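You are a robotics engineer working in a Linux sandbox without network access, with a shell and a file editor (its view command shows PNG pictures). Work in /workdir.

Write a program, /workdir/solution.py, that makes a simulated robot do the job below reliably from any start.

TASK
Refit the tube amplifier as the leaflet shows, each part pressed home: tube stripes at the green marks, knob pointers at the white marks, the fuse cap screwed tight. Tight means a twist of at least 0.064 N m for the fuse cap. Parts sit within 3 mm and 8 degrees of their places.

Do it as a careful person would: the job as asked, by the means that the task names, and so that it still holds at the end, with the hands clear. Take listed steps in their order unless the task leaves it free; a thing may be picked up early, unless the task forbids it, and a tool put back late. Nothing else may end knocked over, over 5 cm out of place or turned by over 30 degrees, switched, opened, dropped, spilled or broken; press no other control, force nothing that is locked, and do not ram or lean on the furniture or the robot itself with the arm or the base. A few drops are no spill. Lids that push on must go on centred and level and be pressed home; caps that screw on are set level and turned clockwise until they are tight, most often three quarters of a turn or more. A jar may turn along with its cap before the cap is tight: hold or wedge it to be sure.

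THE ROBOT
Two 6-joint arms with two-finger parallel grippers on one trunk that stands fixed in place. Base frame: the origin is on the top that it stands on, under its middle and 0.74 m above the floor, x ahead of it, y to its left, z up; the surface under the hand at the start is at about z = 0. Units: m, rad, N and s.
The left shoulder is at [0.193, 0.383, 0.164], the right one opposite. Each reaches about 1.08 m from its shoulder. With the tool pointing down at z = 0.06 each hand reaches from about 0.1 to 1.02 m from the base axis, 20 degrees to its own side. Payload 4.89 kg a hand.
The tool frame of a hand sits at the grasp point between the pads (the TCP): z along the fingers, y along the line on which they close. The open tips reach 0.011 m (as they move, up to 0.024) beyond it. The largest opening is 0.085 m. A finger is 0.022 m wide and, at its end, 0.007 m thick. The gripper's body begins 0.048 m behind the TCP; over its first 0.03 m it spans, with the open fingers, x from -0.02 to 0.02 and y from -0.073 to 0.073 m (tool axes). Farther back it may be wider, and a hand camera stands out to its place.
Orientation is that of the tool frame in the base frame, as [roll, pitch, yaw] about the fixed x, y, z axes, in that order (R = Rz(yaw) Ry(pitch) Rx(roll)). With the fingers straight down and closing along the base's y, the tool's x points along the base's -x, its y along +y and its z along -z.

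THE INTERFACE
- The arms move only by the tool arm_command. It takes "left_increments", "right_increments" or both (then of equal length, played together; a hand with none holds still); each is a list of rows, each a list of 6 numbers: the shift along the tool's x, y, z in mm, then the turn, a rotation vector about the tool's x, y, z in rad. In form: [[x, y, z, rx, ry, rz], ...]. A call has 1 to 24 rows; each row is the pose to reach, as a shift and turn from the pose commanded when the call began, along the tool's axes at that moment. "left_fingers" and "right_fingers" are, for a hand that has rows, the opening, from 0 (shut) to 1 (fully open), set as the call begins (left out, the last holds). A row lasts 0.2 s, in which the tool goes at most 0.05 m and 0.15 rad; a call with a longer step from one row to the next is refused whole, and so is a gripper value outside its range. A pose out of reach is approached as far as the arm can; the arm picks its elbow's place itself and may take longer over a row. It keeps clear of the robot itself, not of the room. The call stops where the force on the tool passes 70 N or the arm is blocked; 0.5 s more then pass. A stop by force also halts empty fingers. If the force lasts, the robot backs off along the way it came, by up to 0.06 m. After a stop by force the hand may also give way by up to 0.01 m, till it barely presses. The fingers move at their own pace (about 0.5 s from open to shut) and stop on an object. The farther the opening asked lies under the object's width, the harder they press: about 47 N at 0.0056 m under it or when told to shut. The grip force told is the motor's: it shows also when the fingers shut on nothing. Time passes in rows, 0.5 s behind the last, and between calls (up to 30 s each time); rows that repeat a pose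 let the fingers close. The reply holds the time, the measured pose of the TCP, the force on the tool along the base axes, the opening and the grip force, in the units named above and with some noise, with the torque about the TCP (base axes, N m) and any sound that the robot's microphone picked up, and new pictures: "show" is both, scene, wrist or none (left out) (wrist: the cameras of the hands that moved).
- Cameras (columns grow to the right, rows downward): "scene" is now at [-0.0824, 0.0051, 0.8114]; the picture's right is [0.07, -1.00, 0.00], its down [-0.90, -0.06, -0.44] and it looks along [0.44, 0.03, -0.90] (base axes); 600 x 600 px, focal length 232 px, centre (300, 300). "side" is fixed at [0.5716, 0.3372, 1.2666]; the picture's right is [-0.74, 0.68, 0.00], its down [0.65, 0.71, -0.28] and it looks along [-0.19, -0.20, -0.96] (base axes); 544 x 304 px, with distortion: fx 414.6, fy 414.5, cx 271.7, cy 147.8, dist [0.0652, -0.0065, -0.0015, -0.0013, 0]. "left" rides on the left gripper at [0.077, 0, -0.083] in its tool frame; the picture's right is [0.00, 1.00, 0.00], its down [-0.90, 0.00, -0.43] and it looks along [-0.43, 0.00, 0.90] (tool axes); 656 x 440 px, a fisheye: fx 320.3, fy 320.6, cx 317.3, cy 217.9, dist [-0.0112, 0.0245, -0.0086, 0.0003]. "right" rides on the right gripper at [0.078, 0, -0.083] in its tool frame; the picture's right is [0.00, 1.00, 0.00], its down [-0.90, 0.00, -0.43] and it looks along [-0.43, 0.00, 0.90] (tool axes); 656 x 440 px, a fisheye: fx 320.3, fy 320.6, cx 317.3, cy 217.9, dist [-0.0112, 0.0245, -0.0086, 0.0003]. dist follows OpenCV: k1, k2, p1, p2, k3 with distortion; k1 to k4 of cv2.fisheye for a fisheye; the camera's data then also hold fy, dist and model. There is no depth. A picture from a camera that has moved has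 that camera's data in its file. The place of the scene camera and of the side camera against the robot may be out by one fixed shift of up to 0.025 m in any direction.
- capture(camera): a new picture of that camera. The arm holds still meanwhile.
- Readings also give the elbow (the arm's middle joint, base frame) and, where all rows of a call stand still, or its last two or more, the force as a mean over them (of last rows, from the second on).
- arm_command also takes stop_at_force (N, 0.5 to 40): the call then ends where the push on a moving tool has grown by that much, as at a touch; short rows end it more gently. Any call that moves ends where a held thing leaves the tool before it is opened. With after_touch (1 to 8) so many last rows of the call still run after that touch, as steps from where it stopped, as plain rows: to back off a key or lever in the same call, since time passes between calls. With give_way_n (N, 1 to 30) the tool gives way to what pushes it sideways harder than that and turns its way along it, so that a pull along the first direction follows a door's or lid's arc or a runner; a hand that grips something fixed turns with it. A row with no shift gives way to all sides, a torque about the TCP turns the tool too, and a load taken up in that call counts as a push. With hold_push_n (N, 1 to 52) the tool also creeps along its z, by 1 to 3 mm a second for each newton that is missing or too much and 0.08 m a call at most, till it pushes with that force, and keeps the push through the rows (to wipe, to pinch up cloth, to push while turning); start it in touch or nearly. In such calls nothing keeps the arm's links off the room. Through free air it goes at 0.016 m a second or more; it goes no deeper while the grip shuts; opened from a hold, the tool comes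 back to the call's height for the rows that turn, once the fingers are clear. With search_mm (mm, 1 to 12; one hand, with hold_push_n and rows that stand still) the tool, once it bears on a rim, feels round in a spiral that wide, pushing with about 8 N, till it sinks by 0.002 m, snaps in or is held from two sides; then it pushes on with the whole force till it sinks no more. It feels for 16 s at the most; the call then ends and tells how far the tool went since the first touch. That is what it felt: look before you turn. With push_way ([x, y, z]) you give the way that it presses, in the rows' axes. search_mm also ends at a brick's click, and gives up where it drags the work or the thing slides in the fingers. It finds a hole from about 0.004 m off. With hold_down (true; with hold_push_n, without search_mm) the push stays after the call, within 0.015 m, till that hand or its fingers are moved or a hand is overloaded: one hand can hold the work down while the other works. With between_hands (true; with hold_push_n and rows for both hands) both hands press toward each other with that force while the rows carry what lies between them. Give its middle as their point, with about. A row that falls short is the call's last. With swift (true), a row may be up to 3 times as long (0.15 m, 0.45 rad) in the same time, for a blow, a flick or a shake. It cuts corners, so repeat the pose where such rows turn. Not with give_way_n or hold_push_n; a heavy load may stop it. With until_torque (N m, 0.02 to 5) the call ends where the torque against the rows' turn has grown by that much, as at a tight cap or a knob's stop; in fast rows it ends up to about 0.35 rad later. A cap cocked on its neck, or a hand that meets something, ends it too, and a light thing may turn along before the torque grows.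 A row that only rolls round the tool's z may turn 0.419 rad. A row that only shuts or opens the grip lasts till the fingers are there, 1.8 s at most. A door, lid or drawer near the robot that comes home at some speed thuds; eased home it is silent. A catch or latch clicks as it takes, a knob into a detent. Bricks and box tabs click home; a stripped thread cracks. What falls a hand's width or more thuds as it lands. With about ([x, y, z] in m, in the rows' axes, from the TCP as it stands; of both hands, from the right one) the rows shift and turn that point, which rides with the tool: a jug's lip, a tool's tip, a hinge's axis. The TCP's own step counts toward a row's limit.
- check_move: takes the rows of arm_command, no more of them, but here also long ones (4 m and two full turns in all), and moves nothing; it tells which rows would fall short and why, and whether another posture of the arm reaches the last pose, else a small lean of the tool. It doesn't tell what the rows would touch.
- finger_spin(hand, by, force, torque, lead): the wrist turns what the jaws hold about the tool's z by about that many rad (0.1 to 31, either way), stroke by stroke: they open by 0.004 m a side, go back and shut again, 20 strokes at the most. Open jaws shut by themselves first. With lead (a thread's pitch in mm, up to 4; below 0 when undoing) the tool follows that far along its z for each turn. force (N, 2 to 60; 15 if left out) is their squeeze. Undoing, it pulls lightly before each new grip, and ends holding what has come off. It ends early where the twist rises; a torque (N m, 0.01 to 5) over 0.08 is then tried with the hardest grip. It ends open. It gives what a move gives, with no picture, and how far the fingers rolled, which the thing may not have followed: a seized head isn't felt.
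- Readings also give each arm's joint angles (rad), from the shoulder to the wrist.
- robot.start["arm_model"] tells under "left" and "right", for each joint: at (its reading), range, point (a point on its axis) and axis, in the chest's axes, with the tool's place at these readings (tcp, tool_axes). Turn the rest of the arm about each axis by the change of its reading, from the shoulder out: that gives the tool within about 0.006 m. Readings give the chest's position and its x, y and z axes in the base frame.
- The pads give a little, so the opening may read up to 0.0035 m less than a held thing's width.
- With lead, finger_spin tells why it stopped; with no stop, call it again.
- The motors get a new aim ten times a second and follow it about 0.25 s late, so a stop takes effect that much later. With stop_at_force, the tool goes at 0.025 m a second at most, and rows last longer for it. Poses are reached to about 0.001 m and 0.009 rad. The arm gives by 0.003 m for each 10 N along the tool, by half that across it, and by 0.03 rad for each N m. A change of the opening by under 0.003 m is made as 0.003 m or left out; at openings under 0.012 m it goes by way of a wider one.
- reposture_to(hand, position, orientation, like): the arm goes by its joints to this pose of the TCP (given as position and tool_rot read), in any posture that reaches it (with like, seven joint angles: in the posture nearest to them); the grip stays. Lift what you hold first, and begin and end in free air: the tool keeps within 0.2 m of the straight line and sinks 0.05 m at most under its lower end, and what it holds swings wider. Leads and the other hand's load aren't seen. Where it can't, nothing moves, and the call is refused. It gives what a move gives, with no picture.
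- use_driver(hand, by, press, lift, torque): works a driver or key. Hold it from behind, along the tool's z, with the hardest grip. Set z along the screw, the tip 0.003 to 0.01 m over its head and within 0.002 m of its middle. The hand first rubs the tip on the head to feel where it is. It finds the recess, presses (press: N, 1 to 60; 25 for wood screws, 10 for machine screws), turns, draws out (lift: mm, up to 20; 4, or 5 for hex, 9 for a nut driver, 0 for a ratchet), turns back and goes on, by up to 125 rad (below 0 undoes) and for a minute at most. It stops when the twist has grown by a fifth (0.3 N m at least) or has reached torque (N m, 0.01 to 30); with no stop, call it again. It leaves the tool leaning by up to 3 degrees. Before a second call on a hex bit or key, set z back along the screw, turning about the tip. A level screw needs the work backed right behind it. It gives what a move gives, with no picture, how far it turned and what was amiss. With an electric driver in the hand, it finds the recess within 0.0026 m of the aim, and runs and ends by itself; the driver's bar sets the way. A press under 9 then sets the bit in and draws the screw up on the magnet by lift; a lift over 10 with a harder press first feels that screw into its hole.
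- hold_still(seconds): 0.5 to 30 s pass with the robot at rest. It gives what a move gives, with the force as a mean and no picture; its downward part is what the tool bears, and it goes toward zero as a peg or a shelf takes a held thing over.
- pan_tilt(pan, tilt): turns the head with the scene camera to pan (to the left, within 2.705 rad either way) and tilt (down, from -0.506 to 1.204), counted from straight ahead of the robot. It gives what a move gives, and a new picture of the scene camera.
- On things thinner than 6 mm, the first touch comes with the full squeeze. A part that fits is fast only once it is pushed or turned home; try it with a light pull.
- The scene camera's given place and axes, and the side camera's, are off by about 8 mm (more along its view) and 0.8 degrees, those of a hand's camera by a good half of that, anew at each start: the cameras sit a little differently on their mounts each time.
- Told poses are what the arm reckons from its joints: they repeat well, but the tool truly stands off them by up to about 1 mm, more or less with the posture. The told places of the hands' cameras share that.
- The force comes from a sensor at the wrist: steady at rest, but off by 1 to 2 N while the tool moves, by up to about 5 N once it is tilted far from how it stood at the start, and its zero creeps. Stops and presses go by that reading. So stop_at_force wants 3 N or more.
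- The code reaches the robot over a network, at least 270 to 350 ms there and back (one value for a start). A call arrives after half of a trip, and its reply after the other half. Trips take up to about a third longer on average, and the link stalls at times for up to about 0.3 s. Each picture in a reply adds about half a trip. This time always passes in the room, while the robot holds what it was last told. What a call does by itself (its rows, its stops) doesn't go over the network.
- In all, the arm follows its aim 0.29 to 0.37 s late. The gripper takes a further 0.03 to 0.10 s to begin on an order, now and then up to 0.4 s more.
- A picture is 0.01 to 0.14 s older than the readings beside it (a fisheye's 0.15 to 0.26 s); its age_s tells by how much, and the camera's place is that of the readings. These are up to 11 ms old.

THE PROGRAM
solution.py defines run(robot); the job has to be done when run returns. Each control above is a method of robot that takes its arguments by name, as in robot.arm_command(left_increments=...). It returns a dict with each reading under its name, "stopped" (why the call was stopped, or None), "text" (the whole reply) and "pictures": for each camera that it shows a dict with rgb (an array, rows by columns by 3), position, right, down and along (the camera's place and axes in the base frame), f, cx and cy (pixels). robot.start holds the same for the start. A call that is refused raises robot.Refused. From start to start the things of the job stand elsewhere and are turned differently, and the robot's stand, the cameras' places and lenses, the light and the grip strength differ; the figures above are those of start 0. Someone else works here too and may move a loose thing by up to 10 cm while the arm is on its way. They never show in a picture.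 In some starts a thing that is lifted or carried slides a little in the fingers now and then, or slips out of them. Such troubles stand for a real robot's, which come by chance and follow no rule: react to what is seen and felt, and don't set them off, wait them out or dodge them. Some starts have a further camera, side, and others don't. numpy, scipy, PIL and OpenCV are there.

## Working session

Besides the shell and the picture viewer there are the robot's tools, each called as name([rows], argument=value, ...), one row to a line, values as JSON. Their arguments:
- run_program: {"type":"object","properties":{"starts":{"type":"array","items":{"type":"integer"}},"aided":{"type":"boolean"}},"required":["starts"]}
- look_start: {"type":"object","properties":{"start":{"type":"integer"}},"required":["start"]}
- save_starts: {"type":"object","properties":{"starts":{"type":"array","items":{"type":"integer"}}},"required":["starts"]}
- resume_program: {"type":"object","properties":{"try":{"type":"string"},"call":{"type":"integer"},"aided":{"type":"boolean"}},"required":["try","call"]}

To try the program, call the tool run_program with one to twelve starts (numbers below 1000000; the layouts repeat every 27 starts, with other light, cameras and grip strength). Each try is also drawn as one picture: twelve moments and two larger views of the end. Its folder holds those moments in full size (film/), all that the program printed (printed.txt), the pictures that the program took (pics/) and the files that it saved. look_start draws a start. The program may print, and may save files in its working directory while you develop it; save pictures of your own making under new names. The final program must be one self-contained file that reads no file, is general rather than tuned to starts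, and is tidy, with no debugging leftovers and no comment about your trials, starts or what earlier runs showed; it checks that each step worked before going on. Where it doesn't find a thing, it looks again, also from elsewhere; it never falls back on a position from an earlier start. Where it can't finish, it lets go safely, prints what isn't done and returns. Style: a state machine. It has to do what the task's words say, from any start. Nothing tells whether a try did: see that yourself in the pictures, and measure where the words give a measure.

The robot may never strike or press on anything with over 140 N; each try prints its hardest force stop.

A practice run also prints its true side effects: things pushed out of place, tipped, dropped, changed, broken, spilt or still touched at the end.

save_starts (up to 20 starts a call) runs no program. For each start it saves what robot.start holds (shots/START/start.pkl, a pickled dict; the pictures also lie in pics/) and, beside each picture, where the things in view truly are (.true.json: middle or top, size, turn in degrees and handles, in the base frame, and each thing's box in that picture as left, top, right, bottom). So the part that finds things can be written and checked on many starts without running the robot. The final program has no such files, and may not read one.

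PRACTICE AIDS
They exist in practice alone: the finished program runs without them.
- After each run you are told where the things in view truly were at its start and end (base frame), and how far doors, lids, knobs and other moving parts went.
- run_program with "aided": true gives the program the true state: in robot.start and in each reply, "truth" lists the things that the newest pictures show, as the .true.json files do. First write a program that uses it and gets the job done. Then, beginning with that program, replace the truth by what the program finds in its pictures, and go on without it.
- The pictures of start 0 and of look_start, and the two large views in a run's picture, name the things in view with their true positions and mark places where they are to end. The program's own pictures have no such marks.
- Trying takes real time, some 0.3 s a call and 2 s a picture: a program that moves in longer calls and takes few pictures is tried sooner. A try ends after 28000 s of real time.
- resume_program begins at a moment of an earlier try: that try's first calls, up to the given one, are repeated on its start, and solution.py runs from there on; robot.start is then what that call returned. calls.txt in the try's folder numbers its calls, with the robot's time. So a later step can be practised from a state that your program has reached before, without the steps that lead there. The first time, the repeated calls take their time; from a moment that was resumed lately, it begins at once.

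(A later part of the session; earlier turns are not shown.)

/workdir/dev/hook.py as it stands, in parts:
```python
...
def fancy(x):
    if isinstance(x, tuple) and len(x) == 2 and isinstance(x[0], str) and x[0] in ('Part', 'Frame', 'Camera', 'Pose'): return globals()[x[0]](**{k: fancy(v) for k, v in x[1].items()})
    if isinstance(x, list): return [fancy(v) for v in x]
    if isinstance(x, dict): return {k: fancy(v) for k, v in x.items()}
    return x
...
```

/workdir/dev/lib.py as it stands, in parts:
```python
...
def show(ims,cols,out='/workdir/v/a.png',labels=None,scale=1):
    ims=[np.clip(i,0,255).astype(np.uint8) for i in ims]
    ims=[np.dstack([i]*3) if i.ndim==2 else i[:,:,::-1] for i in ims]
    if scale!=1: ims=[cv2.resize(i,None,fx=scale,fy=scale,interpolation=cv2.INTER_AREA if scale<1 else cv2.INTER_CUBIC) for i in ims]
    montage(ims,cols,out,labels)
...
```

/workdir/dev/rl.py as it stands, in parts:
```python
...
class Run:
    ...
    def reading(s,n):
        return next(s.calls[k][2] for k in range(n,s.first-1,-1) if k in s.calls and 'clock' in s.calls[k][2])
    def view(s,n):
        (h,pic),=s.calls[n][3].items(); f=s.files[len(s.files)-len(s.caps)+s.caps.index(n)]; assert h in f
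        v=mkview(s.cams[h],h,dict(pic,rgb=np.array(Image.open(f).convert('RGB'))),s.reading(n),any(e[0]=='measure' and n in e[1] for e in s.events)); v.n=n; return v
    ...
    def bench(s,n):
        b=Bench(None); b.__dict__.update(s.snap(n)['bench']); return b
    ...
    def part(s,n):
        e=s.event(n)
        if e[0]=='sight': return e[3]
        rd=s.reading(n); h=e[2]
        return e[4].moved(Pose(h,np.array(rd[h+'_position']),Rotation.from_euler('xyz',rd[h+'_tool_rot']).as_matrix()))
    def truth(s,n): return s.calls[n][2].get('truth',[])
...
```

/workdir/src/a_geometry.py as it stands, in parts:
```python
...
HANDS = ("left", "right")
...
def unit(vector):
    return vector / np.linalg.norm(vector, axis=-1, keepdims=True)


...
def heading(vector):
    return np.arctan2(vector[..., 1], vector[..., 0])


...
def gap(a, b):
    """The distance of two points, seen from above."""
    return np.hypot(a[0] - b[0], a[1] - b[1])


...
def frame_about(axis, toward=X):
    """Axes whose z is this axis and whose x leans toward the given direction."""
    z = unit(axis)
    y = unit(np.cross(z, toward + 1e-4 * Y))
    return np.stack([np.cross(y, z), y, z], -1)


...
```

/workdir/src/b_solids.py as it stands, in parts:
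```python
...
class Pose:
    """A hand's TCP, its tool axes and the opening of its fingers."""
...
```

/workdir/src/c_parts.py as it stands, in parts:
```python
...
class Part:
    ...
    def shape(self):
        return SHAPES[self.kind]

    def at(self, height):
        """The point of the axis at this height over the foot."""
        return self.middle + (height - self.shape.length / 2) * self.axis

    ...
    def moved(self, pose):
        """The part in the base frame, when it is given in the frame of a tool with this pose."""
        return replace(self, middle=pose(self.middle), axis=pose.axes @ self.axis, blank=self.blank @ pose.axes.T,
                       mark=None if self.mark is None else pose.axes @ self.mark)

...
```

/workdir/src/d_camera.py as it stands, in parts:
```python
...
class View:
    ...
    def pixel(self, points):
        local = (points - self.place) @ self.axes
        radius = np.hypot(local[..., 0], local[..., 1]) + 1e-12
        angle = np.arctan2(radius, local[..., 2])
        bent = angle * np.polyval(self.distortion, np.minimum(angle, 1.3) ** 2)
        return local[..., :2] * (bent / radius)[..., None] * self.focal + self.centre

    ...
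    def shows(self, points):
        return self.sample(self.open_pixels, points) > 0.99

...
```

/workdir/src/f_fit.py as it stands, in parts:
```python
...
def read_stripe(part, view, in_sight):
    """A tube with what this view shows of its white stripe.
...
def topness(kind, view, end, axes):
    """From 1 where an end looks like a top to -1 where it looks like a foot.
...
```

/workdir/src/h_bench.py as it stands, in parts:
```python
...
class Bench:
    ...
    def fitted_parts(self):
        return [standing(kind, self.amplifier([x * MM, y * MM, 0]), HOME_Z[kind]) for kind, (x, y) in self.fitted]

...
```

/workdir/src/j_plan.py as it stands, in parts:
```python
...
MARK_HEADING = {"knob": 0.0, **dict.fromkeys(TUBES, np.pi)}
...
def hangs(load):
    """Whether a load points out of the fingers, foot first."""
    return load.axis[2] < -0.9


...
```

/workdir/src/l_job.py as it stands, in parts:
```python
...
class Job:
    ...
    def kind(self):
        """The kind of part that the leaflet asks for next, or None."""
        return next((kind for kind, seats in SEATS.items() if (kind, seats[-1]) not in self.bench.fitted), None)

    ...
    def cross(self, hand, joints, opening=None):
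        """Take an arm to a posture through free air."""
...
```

```bash
cd /workdir; ls runs | tr '\n' ' '; grep -n "red tube\|mark" runs/024_start71/log.txt | sed -n 1,200p | cut -c1-200 | awk -F'#' '$2+0>300 && $2+0<470' | head -80
```

```text
004_start0 005_start0 006_start0 007_start1 007_start2 007_start3 007_start4 008_start0 009_start0 010_start0 011_start0 012_start0 012_start10 012_start11 012_start12 012_start13 012_start14 012_start15 012_start5 012_start6 012_start7 012_start8 012_start9 013_start12 014_start16 014_start17 014_start18 014_start19 014_start20 014_start21 014_start22 014_start23 014_start24 014_start25 014_start26 015_start0 016_start0 017_start0 018_start0 018_start1 018_start3 018_start5 018_start7 018_start9 019_start0 019_start11 019_start12 019_start13 019_start2 019_start3 019_start4 019_start6 020_start35 020_start37 020_start41 020_start42 020_start47 020_start50 020_start52 020_start53 021_start41 021_start47 021_start50 021_start53 022_start41 022_start47 022_start50 022_start53 023_start28 023_start30 023_start31 023_start33 023_start34 023_start36 023_start38 023_start39 023_start44 023_start47 023_start48 023_start52 024_start55 024_start59 024_start61 024_start63 024_start65 024_start70 024_start71 024_start72 024_start73 024_start75 024_start76 024_start78 154:   #303 measure l foot(41.5 -0.0 11.0) d(-0.2 -0.0 -0.1) ax(-1000.0 -0.0 8.5) s0.46 mark[0.01 0.97 0.23] world-9.1
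156:   #309 measure r foot(-0.7 -0.7 88.5) d(-1.0 -0.7 -0.0) ax(4.7 20.5 -999.8) s0.46 mark[ 1.   -0.04  0.  ] world-7.3
160:   #316 measure r foot(-0.3 -0.9 88.1) d(0.5 -0.2 -0.3) ax(1.8 21.8 -999.8) s0.46 mark[ 1.   -0.01  0.  ] world178.3
171:   #325 sight l True d(-1.3 0.2 0.0) s0.26 ax0.0 mark-141.9 z0.00
173:   #328 sight l True d(0.1 0.0 0.0) s0.24 ax0.0 mark-145.5 z0.00
175:   #332 measure l foot(-0.2 0.5 88.2) d(-0.4 0.5 -0.4) ax(4.0 1.5 -1000.0) s0.24 mark[0.99 0.1  0.  ] world-147.7
179:   #337 measure l foot(0.6 0.9 87.6) d(0.7 0.5 -0.6) ax(0.6 -2.9 -1000.0) s0.24 mark[1.   0.08 0.  ] world-178.6
188:#342 t920 cpu138 CHOOSE red tube 7
189:#342 t920 cpu172 INSPECT red tube 7 (276.9 310.2 41.6)
190:   #345 sight l True d(0.2 -0.8 0.0) s0.34 ax0.0 mark-172.1 z0.00
191:#345 t955 cpu172 PICK red tube 7
192:   #348 sight l True d(-0.0 0.0 0.0) s0.35 ax0.0 mark-172.1 z0.00
193:#351 t967 cpu173 ASSESS red tube 7
194:   #352 measure l foot(0.0 0.1 66.8) d(-0.2 0.1 -0.5) ax(0.5 10.5 -999.9) s0.35 mark[1.   0.01 0.  ] world-172.6
195:#352 t967 cpu174 ALIGN red tube 7
198:   #357 measure l foot(0.3 0.3 66.3) d(0.3 0.1 -0.5) ax(1.9 9.4 -1000.0) s0.35 mark[1. 0. 0.] world-179.6
199:#357 t977 cpu174 ENTER red tube 7
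202:#359 t983 cpu174 PRESS red tube 7
205:#360 t984 cpu174 RELEASE red tube 7
207:#362 t989 cpu174 CHOOSE red tube 8
208:#362 t989 cpu190 INSPECT red tube 8 (343.4 244.7 41.6)
209:   #364 sight l True d(0.2 -1.8 0.0) s0.39 ax0.0 mark143.5 z0.00
210:#364 t1008 cpu191 PICK red tube 8
211:   #367 sight l True d(-0.1 0.0 0.0) s0.38 ax0.0 mark144.8 z0.00
212:#370 t1020 cpu191 ASSESS red tube 8
213:   #371 measure l foot(0.6 0.6 67.3) d(0.4 0.6 -0.9) ax(-1.7 1.4 -1000.0) s0.38 mark[ 1.   -0.01 -0.  ] world144.6
214:#371 t1020 cpu192 ALIGN red tube 8
217:   #376 measure l foot(0.6 0.9 67.2) d(-0.0 0.3 -0.1) ax(0.6 -1.7 -1000.0) s0.38 mark[ 1.   -0.03  0.  ] world-178.9
218:#376 t1030 cpu192 ENTER red tube 8
221:#378 t1036 cpu192 PRESS red tube 8
224:#379 t1038 cpu192 RELEASE red tube 8
226:#381 t1042 cpu192 CHOOSE red tube 9
227:#381 t1042 cpu199 INSPECT red tube 9 (341.9 375.3 41.6)
228:   #383 sight l True d(1.5 -0.2 0.0) s0.40 ax0.0 mark-153.6 z0.00
229:#383 t1053 cpu199 PICK red tube 9
230:   #386 sight l True d(0.0 0.1 0.0) s0.38 ax0.0 mark-155.4 z0.00
231:#389 t1065 cpu200 ASSESS red tube 9
232:   #390 measure l foot(0.6 0.2 68.3) d(0.3 0.2 -0.5) ax(-7.4 8.4 -999.9) s0.38 mark[ 1.    0.03 -0.01] world-155.5
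233:#390 t1065 cpu200 ALIGN red tube 9
236:   #395 measure l foot(0.8 0.5 67.6) d(0.2 0.2 -0.6) ax(-4.5 6.2 -1000.0) s0.38 mark[ 1.    0.03 -0.  ] world-179.8
237:#395 t1076 cpu201 ENTER red tube 9
240:#397 t1082 cpu201 PRESS red tube 9
243:#398 t1083 cpu201 RELEASE red tube 9
```

```bash
cd /workdir; ls runs/024_start71; sed -n 195,206p runs/024_start71/log.txt | cut -c1-260; grep -n "" runs/024_start71/log.txt | sed -n 244,345p | cut -c1-220
```

```text
calls.txt
dev.pkl
film
film.png
log.txt
pics
printed.txt
solution.py
#352 t967 cpu174 ALIGN red tube 7
   locate n7 d(0.2 -0.1 0.0) a0.02
   locate n6 d(-0.4 0.5 0.0) a0.05
   #357 measure l foot(0.3 0.3 66.3) d(0.3 0.1 -0.5) ax(1.9 9.4 -1000.0) s0.35 mark[1. 0. 0.] world-179.6
#357 t977 cpu174 ENTER red tube 7
   #359 l {'stop_at_force': 5} (304.5 81.6 125.9) F[-0.2, 0.4, 0.5] Tz0.05 w26.5 ['touch']
   depth 11.4
#359 t983 cpu174 PRESS red tube 7
   #360 l {'hold_push_n': 25} (304.6 81.6 124.5) F[-4.6, 4.1, 21.8] Tz0.01 w26.5 ['heard: snap']
   depth 12.8
#360 t984 cpu174 RELEASE red tube 7
!! A red tube is fitted.
244:!! A red tube is fitted.
245:#400 t1088 cpu201 CHOOSE shield can 10
246:#400 t1088 cpu201 INSPECT shield can 10 (445.2 -456.4 19.0)
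247:   #405 sight r True d(-0.9 0.0 0.2) s0.36 ax138.6 c0.37
248:#405 t1103 cpu202 PICK shield can 10
249:   #408 sight r True d(0.5 -0.8 -0.1) s0.33 ax138.7 c0.62
250:#411 t1116 cpu202 ASSESS shield can 10
251:#411 t1116 cpu202 PASS_OVER shield can 10
252:   #415 measure r foot(28.4 -0.3 6.9) d(0.0 -0.3 0.4) ax(-1000.0 -0.0 -8.2) s0.33 c1.77
253:#420 t1140 cpu204 ASSESS shield can 10
254:   #421 measure l foot(0.5 0.4 76.2) d(0.2 0.4 -0.8) ax(3.2 2.7 -1000.0) s0.33 c2.47
255:#421 t1140 cpu205 ALIGN shield can 10
256:   locate n4 d(-0.1 -0.4 0.0) a0.03
257:   locate n4 d(-0.1 0.3 0.0) a-0.01
258:   #427 measure l foot(0.5 0.6 76.2) d(0.0 0.1 0.0) ax(2.3 1.0 -1000.0) s0.33 c3.15
259:#427 t1155 cpu206 ENTER shield can 10
260:   #430 l {'stop_at_force': 5} (304.6 82.1 134.7) F[-0.7, 0.1, 0.1] Tz0.03 w37.7 ['touch']
261:   depth 12.6
262:#430 t1165 cpu206 PRESS shield can 10
263:   #431 l {'hold_push_n': 25} (304.7 82.0 133.4) F[-5.8, 0.7, 23.9] Tz0.05 w37.7 ['heard: snap']
264:   depth 13.9
265:#431 t1166 cpu206 RELEASE shield can 10
266:!! A shield can is fitted.
267:#433 t1171 cpu206 CHOOSE shield can 11
268:#433 t1171 cpu206 INSPECT shield can 11 (461.1 -353.5 19.0)
269:   #437 sight r True d(0.6 -1.5 0.2) s0.44 ax-9.1 c0.26
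270:   #440 sight r True d(0.1 0.8 0.0) s0.36 ax-9.8 c0.66
271:#440 t1192 cpu207 PICK shield can 11
272:   #443 sight r True d(0.1 0.1 -0.1) s0.33 ax-9.8 c0.88
273:#446 t1204 cpu208 ASSESS shield can 11
274:#446 t1204 cpu208 PASS_OVER shield can 11
275:   #450 measure r foot(26.8 0.3 5.5) d(-1.0 0.3 -1.1) ax(-999.4 -0.0 33.3) s0.33 c2.06
276:#455 t1228 cpu209 ASSESS shield can 11
277:   #456 measure l foot(-1.3 0.4 76.8) d(-0.3 0.4 -0.4) ax(18.3 3.6 -999.8) s0.33 c2.77
278:#456 t1228 cpu209 ALIGN shield can 11
279:   locate n4 d(-0.1 0.1 0.0) a0.08
280:   locate n4 d(0.2 -0.2 0.0) a0.02
281:   #462 measure l foot(-1.3 0.6 76.8) d(-0.0 0.2 -0.0) ax(18.9 0.3 -999.8) s0.33 c3.48
282:#462 t1243 cpu210 ENTER shield can 11
283:   #465 l {'stop_at_force': 5} (304.3 -0.4 135.1) F[-1.2, 0.3, 0.7] Tz0.03 w37.7 ['touch']
284:   depth 12.8
285:#465 t1252 cpu210 PRESS shield can 11
286:   #466 l {'hold_push_n': 25} (304.7 -0.5 134.8) F[-5.0, 4.7, 26.2] Tz0.0 w37.7 []
287:   #467 l {'hold_push_n': 35} (304.2 -0.0 133.9) F[-7.4, 6.2, 33.0] Tz0.0 w37.7 ['heard: snap']
288:   depth 14.0
289:#467 t1255 cpu210 RELEASE shield can 11
290:!! A shield can is fitted.
291:#469 t1260 cpu210 CHOOSE shield can 12
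292:#469 t1260 cpu211 INSPECT shield can 12 (517.2 24.0 19.3)
293:   #473 sight l True d(-0.3 -0.2 0.3) s0.49 ax-120.9
294:   #478 sight l True d(1.0 0.8 0.7) s0.38 ax-121.0 c0.36
295:#478 t1280 cpu212 PICK shield can 12
296:   #482 sight l True d(-0.7 -1.3 -1.0) s0.36 ax-121.4 c0.65
297:#485 t1296 cpu213 ASSESS shield can 12
298:#485 t1296 cpu213 PASS_OVER shield can 12
299:   #489 measure l foot(20.5 0.3 3.9) d(0.3 0.3 -1.4) ax(-999.1 -0.0 42.9) s0.36 c1.90
300:#494 t1319 cpu215 ASSESS shield can 12
301:   #495 measure r foot(-1.8 0.6 77.8) d(-1.0 0.6 0.3) ax(66.4 -1.4 -997.8) s0.35 c2.65
302:#495 t1319 cpu216 ALIGN shield can 12
303:   locate n4 d(-0.9 -1.0 0.0) a-0.12
304:   locate n4 d(0.2 0.4 0.0) a-0.10
305:   #501 measure r foot(-1.7 0.6 77.9) d(0.1 0.0 0.1) ax(65.0 -2.8 -997.9) s0.35 c3.38
306:#501 t1335 cpu217 ENTER shield can 12
307:   #504 r {'stop_at_force': 5} (306.5 -82.5 135.3) F[0.4, 1.1, 1.6] Tz0.04 w37.9 ['touch']
308:   depth 13.6
309:#504 t1344 cpu217 PRESS shield can 12
310:   #505 r {'hold_push_n': 25} (307.2 -82.1 135.0) F[-3.1, -2.3, 24.6] Tz0.05 w37.9 []
311:   #506 r {'hold_push_n': 35} (307.3 -82.3 134.0) F[-4.0, -5.9, 33.9] Tz0.01 w37.9 ['heard: snap']
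312:   depth 14.9
313:#506 t1348 cpu217 RELEASE shield can 12
314:!! A shield can is fitted.
315:#508 t1352 cpu217 CHOOSE fuse 13
316:#508 t1352 cpu219 INSPECT fuse 13 (276.2 243.2 20.0)
317:   #511 sight l True d(0.2 0.1 0.0) s0.46 ax0.0
318:#511 t1364 cpu219 PICK fuse 13
319:   #513 sight l True d(0.2 -0.1 0.0) s0.46 ax0.0
320:#516 t1375 cpu222 ASSESS fuse 13
321:   #517 measure l foot(0.2 0.3 44.1) d(-0.2 0.3 0.1) ax(-2.8 -2.5 -1000.0) s0.46
322:#517 t1375 cpu222 ALIGN fuse 13
323:   locate n4 d(0.7 0.8 0.0) a-0.01
324:   locate n3 d(-0.3 -0.3 0.0) a0.03
325:   #522 measure l foot(0.2 0.4 44.1) d(-0.1 0.1 -0.0) ax(-3.0 -4.6 -1000.0) s0.46
326:#522 t1386 cpu223 ENTER fuse 13
327:   depth 10.6
328:#524 t1392 cpu223 PRESS fuse 13
329:   depth 10.6
330:#524 t1392 cpu223 TAMP fuse 13
331:   #528 l {'stop_at_force': 4} (303.2 -144.8 112.2) F[-0.5, 0.2, 0.3] Tz0.01 w0.0 ['touch']
332:   #529 l {'hold_push_n': 5} (303.5 -145.3 112.0) F[-0.7, 0.4, 6.1] Tz0.01 w0.0 []
333:!! A fuse is fitted.
334:#531 t1406 cpu223 CHOOSE fuse cap 14
335:#531 t1406 cpu224 INSPECT fuse cap 14 (439.1 -260.0 13.2)
336:   #535 sight r True d(-0.8 -0.2 0.0) s0.50 ax0.0 c0.80
337:#535 t1419 cpu226 PICK fuse cap 14
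338:   #537 sight r True d(0.1 0.0 0.0) s0.53 ax0.0 c1.66
339:#540 t1432 cpu229 ASSESS fuse cap 14
340:   #541 measure r foot(-0.0 0.3 36.1) d(-0.0 0.3 0.6) ax(2.2 2.8 -1000.0) s0.53 c1.34
341:#541 t1432 cpu230 ALIGN fuse cap 14
342:   locate n4 d(-0.2 -0.5 0.0) a-0.07
343:   locate n1 d(-0.4 -0.3 0.0) a-0.07
344:   #546 measure r foot(-0.4 0.4 36.3) d(-0.3 0.1 0.2) ax(1.8 5.0 -1000.0) s0.53 c2.01
345:#546 t1446 cpu232 ENTER fuse cap 14
```

```bash
cd /workdir/dev; export OMP_NUM_THREADS=1 OPENBLAS_NUM_THREADS=1; cat > t75.py <<'E'
from rl import *
R=Run('024_start71')
print([n for n in R.caps if 340<n<470])
b=R.bench(432)
for k,p in enumerate(b.fitted_parts()):
    if p.kind!='red tube': continue
    for n in R.caps:
        if not 355<n<560: continue
        v=R.view(n)
        if np.linalg.norm(v.place-p.middle)>0.3 or not v.shows(p.middle[None]).all(): continue
        q=read_stripe(p,v,always)
        print(p.middle.round(3),n,v.place.round(2),None if q.mark is None else round(np.degrees(heading(q.mark)),1))
for n in range(355,363):
    r=R.reading(n); print(n,R.calls[n][0],np.round(r['left_position'],4),np.degrees(r['left_tool_rot']).round(1),r['left_wrist_torque'],r['left_grip_width'])
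for n in range(427,434):
    r=R.reading(n); print(n,R.calls[n][0],np.round(r['left_position'],4),np.degrees(r['left_tool_rot']).round(1),r['left_wrist_torque'],r['left_grip_width'])
E
python t75.py
```

```text
[345, 348, 352, 354, 357, 364, 367, 371, 373, 376, 383, 386, 390, 392, 395, 405, 408, 414, 415, 421, 424, 427, 437, 440, 443, 449, 450, 456, 459, 462]
[0.304 0.083 0.093] 357 [0.22 0.08 0.23] None
[0.304 0.083 0.093] 364 [0.25 0.24 0.19] None
[0.304 0.083 0.093] 367 [0.28 0.29 0.2 ] None
[0.304 0.083 0.093] 371 [0.28 0.29 0.2 ] None
[0.304 0.083 0.093] 373 [0.27 0.   0.29] None
[0.304 0.083 0.093] 376 [0.22 0.   0.23] -173.1
[0.304 0.083 0.093] 392 [ 0.27 -0.05  0.35] None
[0.304 0.083 0.093] 395 [ 0.22 -0.08  0.23] None
[0.304 0.083 0.093] 424 [0.27 0.05 0.35] None
[0.304 0.083 0.093] 427 [0.23 0.08 0.3 ] -169.4
[0.304 0.083 0.093] 449 [ 0.31 -0.15  0.28] None
[0.304 0.083 0.093] 459 [0.27 0.   0.33] None
[0.304 0.083 0.093] 462 [0.23 0.   0.3 ] None
[0.304 0.083 0.093] 495 [ 0.3  -0.11  0.31] None
[0.304 0.083 0.093] 498 [ 0.27 -0.04  0.35] None
[0.304 0.083 0.093] 501 [ 0.23 -0.08  0.3 ] None
[0.304 0.083 0.093] 511 [0.18 0.24 0.17] None
[0.304 0.083 0.093] 513 [0.2  0.25 0.17] None
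[0.304 0.083 0.093] 517 [0.2  0.24 0.17] None
[0.304 0.083 0.093] 519 [ 0.27 -0.09  0.31] None
[0.304 0.083 0.093] 543 [ 0.27 -0.08  0.31] None
[0.304 0.001 0.093] 357 [0.22 0.08 0.23] None
[0.304 0.001 0.093] 373 [0.27 0.   0.29] None
[0.304 0.001 0.093] 376 [0.22 0.   0.23] None
[0.304 0.001 0.093] 392 [ 0.27 -0.05  0.35] None
[0.304 0.001 0.093] 395 [ 0.22 -0.08  0.23] None
[0.304 0.001 0.093] 414 [ 0.3  -0.15  0.28] None
[0.304 0.001 0.093] 424 [0.27 0.05 0.35] None
[0.304 0.001 0.093] 427 [0.23 0.08 0.3 ] None
[0.304 0.001 0.093] 449 [ 0.31 -0.15  0.28] None
[0.304 0.001 0.093] 459 [0.27 0.   0.33] None
[0.304 0.001 0.093] 462 [0.23 0.   0.3 ] -179.3
[0.304 0.001 0.093] 488 [0.31 0.16 0.27] None
[0.304 0.001 0.093] 498 [ 0.27 -0.04  0.35] None
[0.304 0.001 0.093] 501 [ 0.23 -0.08  0.3 ] None
[0.304 0.001 0.093] 519 [ 0.27 -0.09  0.31] None
[0.304 0.001 0.093] 522 [ 0.25 -0.21  0.21] None
[0.304 0.001 0.093] 543 [ 0.27 -0.08  0.31] None
[ 0.304 -0.081  0.093] 357 [0.22 0.08 0.23] None
[ 0.304 -0.081  0.093] 373 [0.27 0.   0.29] None
[ 0.304 -0.081  0.093] 376 [0.22 0.   0.23] None
[ 0.304 -0.081  0.093] 392 [ 0.27 -0.05  0.35] None
[ 0.304 -0.081  0.093] 395 [ 0.22 -0.08  0.23] None
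[ 0.304 -0.081  0.093] 421 [0.31 0.11 0.31] None
[ 0.304 -0.081  0.093] 424 [0.27 0.05 0.35] None
[ 0.304 -0.081  0.093] 427 [0.23 0.08 0.3 ] None
[ 0.304 -0.081  0.093] 456 [0.31 0.11 0.3 ] None
[ 0.304 -0.081  0.093] 459 [0.27 0.   0.33] None
[ 0.304 -0.081  0.093] 462 [0.23 0.   0.3 ] None
[ 0.304 -0.081  0.093] 488 [0.31 0.16 0.27] None
[ 0.304 -0.081  0.093] 498 [ 0.27 -0.04  0.35] None
[ 0.304 -0.081  0.093] 501 [ 0.23 -0.08  0.3 ] -177.5
[ 0.304 -0.081  0.093] 519 [ 0.27 -0.09  0.31] None
[ 0.304 -0.081  0.093] 522 [ 0.25 -0.21  0.21] None
[ 0.304 -0.081  0.093] 543 [ 0.27 -0.08  0.31] None
[ 0.304 -0.081  0.093] 546 [ 0.28 -0.22  0.21] None
355 arm_command [0.3038 0.0815 0.1697] [ 179.4    0.  -179.6] [0.08, -0.07, 0.04] 0.0267
356 arm_command [0.3036 0.0818 0.1503] [ 179.4    0.  -179.6] [0.0, -0.09, 0.02] 0.0267
357 capture [0.3036 0.0818 0.1503] [ 179.4    0.  -179.6] [0.0, -0.09, 0.02] 0.0267
358 arm_command [0.3049 0.0826 0.1451] [ 179.4    0.  -179.6] [0.02, -0.13, 0.01] 0.0267
359 arm_command [0.3045 0.0816 0.1259] [179.4   0.  179.9] [-0.03, -0.05, 0.05] 0.0265
360 arm_command [0.3046 0.0816 0.1245] [179.3  -0.1 179.9] [0.08, 0.1, 0.01] 0.0265
361 arm_command [0.3046 0.0816 0.1245] [179.4   0.  179.8] [0.0, -0.06, 0.05] 0.0336
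362 arm_command [0.3038 0.0818 0.1768] [179.4   0.  179.8] [-0.01, -0.03, 0.02] 0.0336
427 capture [0.3041 0.0818 0.2163] [ 180.    -0.4 -180. ] [0.01, -0.05, 0.03] 0.0377
428 arm_command [0.305  0.0817 0.2118] [ 180.     0.1 -180. ] [0.01, -0.03, 0.02] 0.0377
429 arm_command [0.3045 0.0815 0.1557] [ 180.     0.1 -180. ] [0.0, -0.05, 0.03] 0.0377
430 arm_command [0.3046 0.0821 0.1347] [ 179.9   -0.3 -179.6] [0.0, -0.09, 0.03] 0.0377
431 arm_command [0.3047 0.082  0.1334] [-180.    -0.4 -179.6] [0.18, 0.08, 0.05] 0.0377
432 arm_command [0.3046 0.0819 0.1334] [ 179.9   -0.3 -179.6] [0.04, -0.1, 0.03] 0.0448
433 arm_command [0.3045 0.0822 0.1848] [ 179.9   -0.3 -179.6] [-0.04, -0.09, 0.01] 0.0448
```

```bash
cd /workdir/dev; export OMP_NUM_THREADS=1 OPENBLAS_NUM_THREADS=1; cat > t76.py <<'E'
from rl import *
R=Run('024_start71')
b=R.bench(432)
ps=[p for p in b.fitted_parts() if p.kind=='red tube']
ims=[];labs=[]
for n,k in ((357,None),(376,0),(427,0),(462,1),(501,2),(376,None)):
    v=R.view(n)
    p=R.part(n) if k is None else ps[k]
    c=v.pixel(p.at(0.022)[None])[0].astype(int)
    im=v.rgb[max(c[1]-50,0):c[1]+50,max(c[0]-50,0):c[0]+50]
    ims.append(cv2.resize(im,(400,400),interpolation=cv2.INTER_CUBIC)); labs.append(f'{n} {k}')
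show(ims,3,labels=labs)
E
python t76.py
```

```text
(no output)
```

View /workdir/v/a.png

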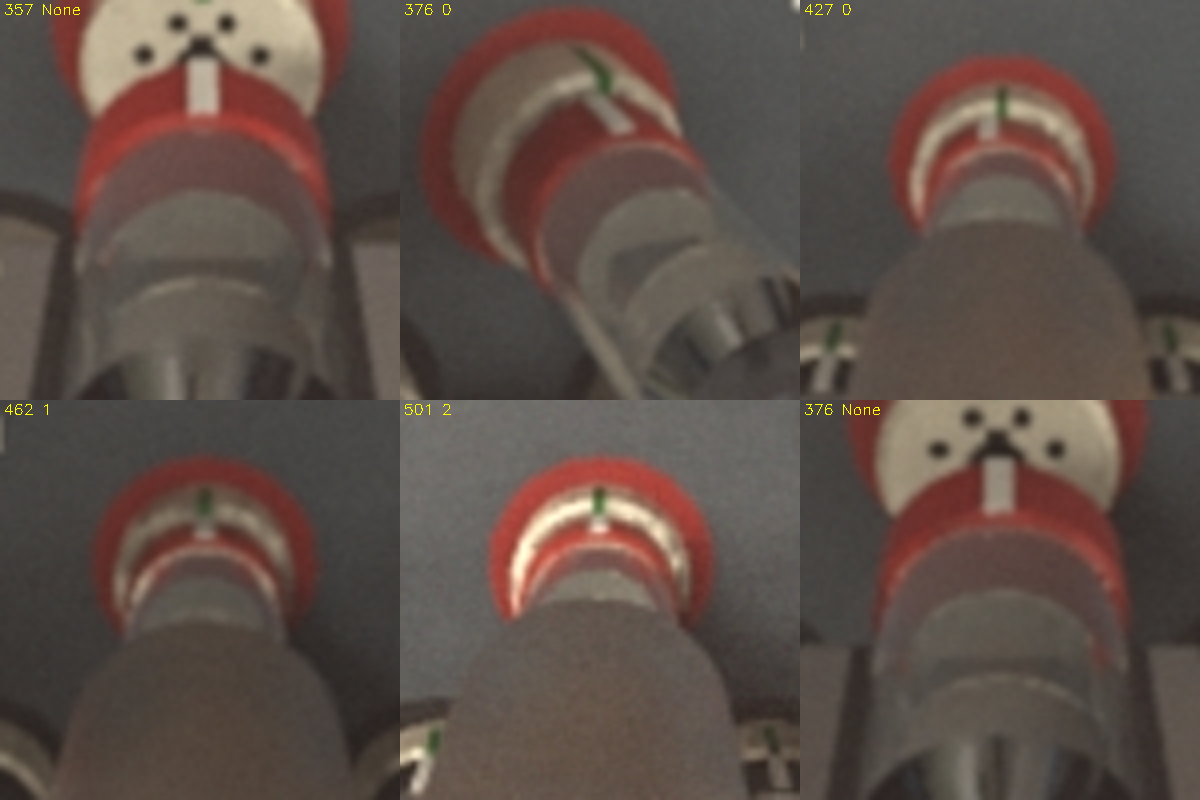

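```bash
cd /workdir/dev; export OMP_NUM_THREADS=1 OPENBLAS_NUM_THREADS=1; cat > t77.py <<'E'
from rl import *
out=[]
for d in sorted(glob.glob('/workdir/runs/019*')+glob.glob('/workdir/runs/02[0-3]*')):
    name=os.path.basename(d); R=Run(name)
    if not any('truth' in c[2] for c in R.calls.values()): continue
    row=[]
    for i,(n,st,sn) in enumerate(R.snaps):
        if st!='ENTER': continue
        sn=fancy(sn); h=[h for h in HANDS if sn['load'][h]][0]; l=sn['load'][h]
        if l.kind not in MARK_HEADING: continue
        rd=R.reading(n); p=l.moved(Pose(h,np.array(rd[h+'_position']),Rotation.from_euler('xyz',rd[h+'_tool_rot']).as_matrix()))
        T=[t for t in R.truth(n) if np.linalg.norm(t['centre']-p.middle)<0.012]
        if not T: continue
        t0=T[0]; nxt=[x for x in R.snaps[i:] if x[1] in('CHOOSE','RECOVER')]
        if not nxt or nxt[0][1]!='CHOOSE': continue
        later=[(k,t) for k in R.caps if k>nxt[0][0] for t in R.truth(k) if t['name']==t0['name'] and gap(t['centre'],p.middle)<0.004]
        if not later: continue
        F=[R.calls[k][2] for k in range(n,nxt[0][0]) if 'heard: snap' in R.calls[k][2]['text']]
        side=np.hypot(*F[0][h+'_ft_force'][:2]) if F else -1
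        out.append((l.kind,t0['yaw'],later[0][1]['yaw'],later[-1][1]['yaw'],side))
        row.append(f"{l.kind[:3]}{t0['yaw']+90:.0f}>{later[0][1]['yaw']+90:.0f}"+(f">{later[-1][1]['yaw']+90:.0f}" if abs(later[0][1]['yaw']-later[-1][1]['yaw'])>0.9 else ''))
    print(name,' '.join(row))
for k in MARK_HEADING:
    a=np.array([o[1:] for o in out if o[0]==k],float); print(k,len(a),'change sd',np.std(a[:,1]-a[:,0]).round(2),'max',np.abs(a[:,1]-a[:,0]).max(),'final max',np.abs(a[:,2]+90).max())
E
python t77.py
```

```text
019_start0 bro-1>0 bla0>0 bla-1>0 bla-1>-1 bla1>1 red-1>-1 red0>-1 red0>0>-1 kno-1>-1 kno-1>-1
019_start11 bro0>-1 bla-6>0 bla0>0 bla1>0 bla0>0 red-1>-1 red8>7>6 red0>0>-1 kno-1>-1 kno-2>-7
019_start12 bro0>0 bla0>0 bla1>1 bla0>0 bla-2>-1 red-1>-1 red-1>-2 red0>0 kno0>0 kno0>1
019_start13 bro2>0 bla-1>0 bla-1>0>-1 bla-1>-1 bla3>3 red0>-1 red-2>-1 red-1>-2 kno0>-1 kno-1>-2
019_start2 bro0>1 bla4>2 bla2>1 bla-1>0 bla0>1>0 red-1>0 red0>-1 red1>0 kno-3>0 kno-1>-1
019_start3 bro1>0 bla-1>0 bla-2>0 bla-1>-1 bla0>0 red0>0 red0>0 red0>-1 kno0>1 kno-1>0
019_start4 bro-7>0 bla-4>-1 bla-2>-1 bla-3>1>0 bla-1>-2 red0>0 red0>0>-1 red-1>-1 kno0>-2 kno-1>0
019_start6 bro1>1 bla-5>0 bla2>1 bla0>0 bla-3>1 red-9>0 red0>0 red0>0 kno1>0 kno0>0
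020_start35 bro0>0 bla-1>0 bla1>1 bla3>3 bla2>2>1 red0>0 red0>0 red0>1 kno0>-1 kno-1>-1
020_start37 bro0>-1 bla-1>0 bla1>0 bla1>0 bla1>0 red1>0 red0>0 red0>0 kno0>0 kno1>0
020_start41 bro-1>0 bla4>1 bla-1>-1>-2 bla1>1>0 bla-1>0 red-1>0 red-1>-1>-2 red1>0 kno0>0 kno0>-1
020_start42 bro1>0 bla-2>0 bla-1>0 bla1>0 bla3>3>2 red0>0>-1 red0>0>-1 red0>0 kno-2>-1
020_start47 bro0>0 bla1>-1 bla-5>1>0 bla1>0>-1 bla1>0 red1>1>0 red0>0 red0>0>-1 kno0>0 kno0>1
020_start50 bro0>1 bla0>0 bla-1>0 bla0>0 bla1>0 red1>0 red0>-1 red0>0 kno1>0 kno0>0
020_start52 bro0>-1 bla0>0 bla0>1 bla0>1>0 bla1>0 red0>0 red0>0 red0>1 kno1>0 kno1>1
020_start53 bro1>1 bla0>1 bla-1>-2 bla-4>-5 bla2>-6 red-12>0 red0>0 red0>-1
021_start41 
021_start47 
021_start50 
021_start53 
022_start41 bla3>3 kno0>0 kno0>2
022_start47 bla0>0
022_start50 kno0>0 kno0>0
022_start53 bla6>6 kno0>-1 kno0>-2
023_start28 
023_start30 
023_start31 
023_start33 
023_start34 
023_start36 
023_start38 
023_start39 
023_start44 
023_start47 
023_start48 
023_start52 
knob 35 change sd 1.3 max 5.0 final max 7.0
brown tube 16 change sd 1.95 max 7.0 final max 1.0
black tube 67 change sd 1.94 max 8.0 final max 6.0
red tube 48 change sd 2.23 max 12.0 final max 6.0
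```

```bash
cd /workdir; grep -n "ALIGN red tube 8" -B22 -A14 runs/019_start11/log.txt | cut -c1-210 | tail -40; grep -n "ALIGN knob" -A12 runs/019_start11/log.txt | cut -c1-210 | grep "measure\|hold_push\|touch\|ALIGN" | head -30
```

```text
190-   depth 13.7
191-#350 t912 cpu120 RELEASE red tube 7
192-#352 t916 cpu120 CHOOSE red tube 8
193-#352 t916 cpu131 INSPECT red tube 8 (397.9 241.1 29.9)
194-   #356 sight l True d(-1.3 3.3 4.5) s0.51 ax-88.1 | err(-0.4 0.4 1.5) yaw140.0 tilt28
195-   #359 sight l True d(0.4 0.4 -0.1) s0.45 ax-86.3 mark36.0 z0.28 | err(0.1 0.8 1.3) yaw140.0 tilt28
196-#359 t948 cpu132 PICK red tube 8
197-   #362 sight l True d(0.1 -0.3 -0.1) s0.42 ax-87.1 mark34.5 z0.28 | err(0.2 0.5 1.3) yaw140.0 tilt28
198-#365 t972 cpu138 ASSESS red tube 8
199-#365 t972 cpu138 SET_DOWN red tube 8
200-#370 t987 cpu139 CHOOSE red tube 8
201-#370 t987 cpu149 INSPECT red tube 8 (85.0 164.0 23.9)
202-   #375 sight l True d(-10.8 -4.4 0.1) s0.29 ax-48.1 mark43.6 z0.56 | err(-9.8 -4.4 10.0) yaw-132.0 tilt93
203-#375 t1012 cpu151 PICK red tube 8
204-   #379 sight l True d(9.4 7.5 0.0) s0.33 ax-43.1 mark43.6 z0.56 | err(-0.3 3.1 10.0) yaw-132.0 tilt93
205-#379 t1022 cpu151 PICK red tube 8
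206-   #383 sight l True d(-0.1 0.6 0.1) s0.43 ax-43.8 mark43.6 z0.56 | err(-0.4 3.7 10.2) yaw-132.0 tilt93
207-#386 t1036 cpu152 ASSESS red tube 8
208-#386 t1036 cpu152 PASS_OVER red tube 8
209-   #390 measure l foot(17.0 -0.5 17.5) d(-4.7 -0.5 6.9) ax(-987.8 -0.5 -155.8) s0.27 mark[ 0.1   0.83 -0.55] world24.8 | err(0.5 -0.3 0.3) yaw145.0 tilt47
210-#396 t1062 cpu152 ASSESS red tube 8
211-   #397 measure r foot(0.8 -0.2 68.9) d(0.3 -0.2 0.6) ax(-3.7 -2.9 -1000.0) s0.37 mark[ 0.99  0.1  -0.  ] world27.3 | err(-0.7 0.9 1.0) yaw145.0 tilt48
212:#397 t1062 cpu153 ALIGN red tube 8
213-   locate n6 d(0.1 0.1 0.0) a0.00
214-   locate n5 d(-0.1 0.1 0.0) a-0.01
215-   #403 measure r foot(1.2 -0.0 68.9) d(0.4 0.2 0.0) ax(-11.1 -5.6 -999.9) s0.34 mark[ 1.    0.09 -0.01] world-179.2 | err(0.0 -0.3 0.0) yaw-82.0 tilt2
216-#403 t1078 cpu154 ENTER red tube 8
217-   #405 r {'stop_at_force': 5} (304.5 50.9 140.5) F[1.0, 0.2, 0.6] Tz0.02 w26.9 ['touch']
218-   depth -0.5
219-#405 t1082 cpu154 PRESS red tube 8
220-   #406 r {'hold_push_n': 14} (304.3 50.8 140.5) F[0.1, -2.4, 17.0] Tz0.02 w26.9 []
221-   #407 r {'hold_push_n': 14, 'search_mm': 3} (303.9 50.1 126.3) F[1.1, -0.2, 0.6] Tz0.02 w26.9 ['the right tool went since the first touch: [-0.0002, -0.0005, -0.0141]', 'heard: snap', 'stopped in row 3 (r
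222-   depth 13.7
223-#407 t1089 cpu154 RELEASE red tube 8
224-#409 t1092 cpu154 CHOOSE red tube 9
225-#409 t1092 cpu164 INSPECT red tube 9 (284.2 365.0 41.6)
226-   #413 sight l True d(0.8 0.3 0.0) s0.38 ax0.0 mark-171.3 z0.00 | err(1.0 0.3 -0.4) yaw-82.0 tilt0
378:#732 t1894 cpu211 ALIGN knob 15
381-   #737 measure r foot(0.8 -0.0 30.3) d(0.5 0.0 0.1) ax(-4.0 -0.4 -1000.0) s0.28 mark[-1. -0.  0.] world-0.3 | err(-0.9 -0.4 0.0) yaw-91.0 tilt0
383-   #739 r {'stop_at_force': 5} (256.0 175.6 101.3) F[0.8, 0.1, 0.7] Tz0.03 w22.1 ['touch']
386-   #740 r {'hold_push_n': 14} (256.0 175.6 101.2) F[-1.8, -3.9, 16.3] Tz0.01 w22.1 []
387-   #741 r {'hold_push_n': 14, 'search_mm': 3} (255.7 173.7 89.1) F[1.5, 1.2, 1.4] Tz0.01 w22.1 ['the right tool went since the first touch: [-0.0001, -0.0019, -0.0122]', 'heard: snap', 'stopped in row 3 (ri
397:#755 t1969 cpu230 ALIGN knob 16
400-   #760 measure l foot(0.3 0.3 30.1) d(1.0 -0.1 -0.1) ax(-4.4 0.7 -1000.0) s0.28 mark[-0.99  0.17  0.  ] world-0.7 | err(-0.0 0.3 0.6) yaw-92.0 tilt0
402-   #762 l {'stop_at_force': 5} (256.4 91.2 90.7) F[-0.2, 1.0, 1.3] Tz0.0 w22.1 ['touch']
405-   #763 l {'hold_push_n': 25} (256.4 91.1 90.4) F[-5.9, 5.5, 25.9] Tz0.0 w22.1 []
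406-   #764 l {'hold_push_n': 35} (256.9 90.8 88.3) F[-4.3, 5.2, 29.2] Tz0.0 w22.1 []
409-   #768 l {'stop_at_force': 4} (256.1 91.7 103.4) F[-0.6, 0.2, 2.2] Tz0.02 w0.0 ['touch']
418:#781 t2038 cpu243 ALIGN knob 17
421-   #786 measure l foot(4.0 0.3 37.4) d(-2.0 0.0 7.8) ax(-359.8 7.1 -933.0) s0.40 mark[-0.93  0.02  0.36] world0.9 | err(5.2 0.3 -8.0) yaw-90.0 tilt0
423-   #788 l {'stop_at_force': 5} (246.0 9.6 101.1) F[0.4, -0.2, 1.7] Tz0.03 w22.1 ['touch']
426-   #789 l {'hold_push_n': 25} (245.7 9.5 101.0) F[-2.2, 5.4, 23.9] Tz0.06 w22.1 []
427-   #790 l {'hold_push_n': 35} (244.5 9.4 98.4) F[-8.9, 6.6, 30.7] Tz0.06 w22.1 []
430-   #795 l {'hold_push_n': 38} (255.9 10.4 96.0) F[-5.8, 7.1, 36.3] Tz0.01 w0.0 []
445:#860 t2215 cpu258 ALIGN knob 17
448-   #865 measure r foot(11.0 0.1 27.5) d(0.1 -0.0 -0.3) ax(-343.8 0.3 -939.0) s0.22 mark[-0.94  0.05  0.34] world-0.4
450-   #867 r {'stop_at_force': 5} (255.1 10.4 100.8) F[0.1, -0.4, 1.4] Tz0.03 w22.1 ['touch']
453-   #868 r {'hold_push_n': 14} (255.2 10.4 100.7) F[-3.9, -4.0, 14.2] Tz0.01 w22.1 []
454-   #869 r {'hold_push_n': 14, 'search_mm': 3} (254.6 9.1 88.8) F[0.5, 0.8, 1.8] Tz0.05 w22.1 ['the right tool went since the first touch: [-0.0004, -0.0013, -0.0121]', 'heard: snap', 'stopped in row 3 (righ
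```

```bash
cd /workdir/dev; export OMP_NUM_THREADS=1 OPENBLAS_NUM_THREADS=1; cat > t78.py <<'E'
from rl import *
for d in sorted(glob.glob('/workdir/runs/020*')+glob.glob('/workdir/runs/024*')):
    name=os.path.basename(d); R=Run(name); row=[]
    for e in R.events:
        if e[0]!='measure': continue
        a,b=fancy(e[3]),fancy(e[4])
        sh=np.linalg.norm(a.middle-b.middle)*1000; sw=np.degrees(np.arccos(np.clip(abs(a.axis@b.axis),0,1)))
        tw=0 if a.mark is None or b.mark is None else np.degrees(np.cross(a.mark,b.mark)@b.axis)
        if sh>2.5 or sw>4 or abs(tw)>4: row.append(f"#{e[1][-1]}{a.kind[:3]}{'H' if hangs(a) else 'S'}{len(e[1])}:{sh:.0f}/{sw:.0f}/{tw:.0f}")
    print(name,' '.join(row))
E
python t78.py
```

```text
020_start35 #163blaH1:2/1/-7 #206blaH1:1/1/-8 #227blaH1:1/1/-13
020_start37 
020_start41 #83broH1:1/1/-4 #182blaS2:3/4/0 #189blaH1:2/6/0
020_start42 #334redH1:0/1/8 #347redS2:0/0/-6
020_start47 #331blaH1:0/0/-6 #401redH1:1/0/-5 #431redS2:11/2/0 #440redS2:1/1/-46 #446redH1:3/3/0 #451redH2:11/9/0 #461redS2:14/18/0 #926knoH1:1/0/-4 #943knoH1:3/0/0 #949knoH1:6/0/-1
020_start50 #316redH1:1/0/-6
020_start52 #119capS2:4/18/0 #182blaH1:1/0/-10 #235blaS2:3/6/0 #242blaH1:3/6/0 #337blaH1:1/0/-6
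020_start53 #386blaH1:0/0/8 #406redH1:1/0/-11 #507redH1:1/1/6
024_start55 
024_start59 #170blaH1:1/0/7 #177blaH1:0/0/5 #233blaH1:0/0/-4
024_start61 #199blaH1:1/1/-9 #236blaH1:1/1/-8
024_start63 #98broH1:1/1/9 #194blaH1:3/1/0 #326blaH1:3/1/0 #340blaS2:3/1/0 #361blaS2:4/1/0 #411redH1:1/1/-11
024_start65 #73broS2:6/8/0 #80broH1:6/8/0 #363redS2:17/48/-2 #390redH1:1/1/-6 #628redH1:2/0/6 #1007knoH1:5/0/-2
024_start70 #177blaH1:0/1/-11 #215blaH1:1/1/10
024_start71 #196blaS2:1/0/-44 #721knoH1:3/1/-1 #736knoH1:4/2/0
024_start72 #376blaH1:1/0/-9
024_start73 
024_start75 #242blaH1:1/0/-10 #309blaS2:4/7/0 #370redH1:1/0/-8
024_start76 
024_start78 #166blaH1:2/1/5
```

```bash
cd /workdir/dev; export OMP_NUM_THREADS=1 OPENBLAS_NUM_THREADS=1; grep -n "" ../runs/024_start76/log.txt | awk -F'#' '$2+0>=385 && $2+0<430' | cut -c1-160 | head -24; cat > t79.py <<'E'
from rl import *
R=Run('024_start76')
ns=[e[1][0] for e in R.events if e[0]=='sight' and e[3][1]['kind']=='shield can'][:8]
print(ns)
ims=[]
for n in ns:
    v=R.view(n); p=R.part(n)
    c=v.pixel(p.middle[None])[0].astype(int)
    pad=np.pad(v.rgb,((120,120),(120,120),(0,0)))
    ims.append(cv2.resize(pad[c[1]+20:c[1]+220,c[0]+20:c[0]+220],(400,400),interpolation=cv2.INTER_CUBIC))
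    side=np.sign((v.place-p.middle)@p.axis); end=p.middle+side*p.shape.length/2*p.axis
    print(n,v.place.round(3),p.middle.round(4),p.axis.round(2),round(p.certainty,2),'slant',round(unit(v.place-end)@p.axis,2),'topness',round(topness(p.kind,v,end,frame_about(p.axis,v.place-p.middle)),2))
show(ims,4,labels=[str(n) for n in ns])
E
python t79.py
```

```text
237:   #386 measure l foot(-0.2 0.6 75.2) d(0.1 -0.0 0.0) ax(4.6 -5.0 -1000.0) s0.32 c3.31
238:#386 t1066 cpu209 ENTER shield can 10
239:   #389 l {'stop_at_force': 5} (304.5 131.7 133.5) F[-1.1, 0.5, 2.3] Tz0.01 w38.8 ['touch']
241:#389 t1076 cpu209 PRESS shield can 10
242:   #390 l {'hold_push_n': 25} (304.6 132.0 132.1) F[-5.2, 5.4, 21.9] Tz-0.08 w38.8 ['heard: snap']
244:#390 t1077 cpu209 RELEASE shield can 10
246:#392 t1082 cpu209 CHOOSE shield can 11
247:#392 t1082 cpu210 INSPECT shield can 11 (534.3 -89.1 19.4)
248:   #396 sight r True d(-0.1 -0.5 0.1) s0.49 ax-32.0
249:   #399 sight r True d(-0.4 0.5 1.0) s0.36 ax-31.9 c0.20
250:#399 t1103 cpu211 PICK shield can 11
251:   #402 sight r True d(0.2 0.1 0.0) s0.36 ax148.1 c-0.20
252:#402 t1108 cpu212 PICK shield can 11
253:   #407 sight r True d(0.3 -0.6 -1.0) s0.39 ax-32.0 c0.20
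254:#407 t1121 cpu213 PICK shield can 11
255:   #412 sight r True d(-0.3 0.7 1.1) s0.34 ax148.1 c-0.20
256:#412 t1135 cpu214 PICK shield can 11
257:   #417 sight r True d(0.3 -0.8 -0.9) s0.38 ax-31.9 c0.20
258:#417 t1148 cpu215 PICK shield can 11
259:   #422 sight r True d(-0.4 0.6 1.1) s0.34 ax148.4 c-0.20
260:#422 t1161 cpu216 PICK shield can 11
261:   #427 sight r True d(0.4 -0.6 -1.0) s0.39 ax-31.9 c0.20
262:#427 t1174 cpu217 PICK shield can 11
[363, 366, 396, 399, 402, 407, 412, 417]
363 [ 0.709 -0.407  0.16 ] [ 0.5972 -0.3406  0.0204] [-0.99  0.16 -0.04] 0.36 slant -0.51 topness -0.7
366 [ 0.727 -0.353  0.139] [ 0.5954 -0.34    0.0193] [-0.99  0.14  0.01] 0.76 slant -0.6 topness -0.66
396 [ 0.609 -0.142  0.187] [ 0.5341 -0.0896  0.0195] [ 0.85 -0.53 -0.01] -0.0 slant 0.28 topness 0.87
399 [ 0.46  -0.036  0.187] [ 0.5337 -0.0891  0.0205] [ 0.85 -0.53 -0.04] 0.2 slant -0.32 topness -0.61
402 [ 0.49  -0.054  0.178] [ 0.5339 -0.089   0.0206] [-0.85  0.53  0.04] -0.2 slant 0.14 topness -0.65
407 [ 0.578 -0.124  0.177] [ 0.5342 -0.0896  0.0196] [ 0.85 -0.53 -0.01] 0.2 slant 0.08 topness 0.13
412 [ 0.49  -0.054  0.178] [ 0.5339 -0.0889  0.0207] [-0.85  0.53  0.04] -0.2 slant 0.13 topness -0.49
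417 [ 0.579 -0.124  0.178] [ 0.5342 -0.0896  0.0198] [ 0.85 -0.53 -0.01] 0.2 slant 0.08 topness -0.28
```

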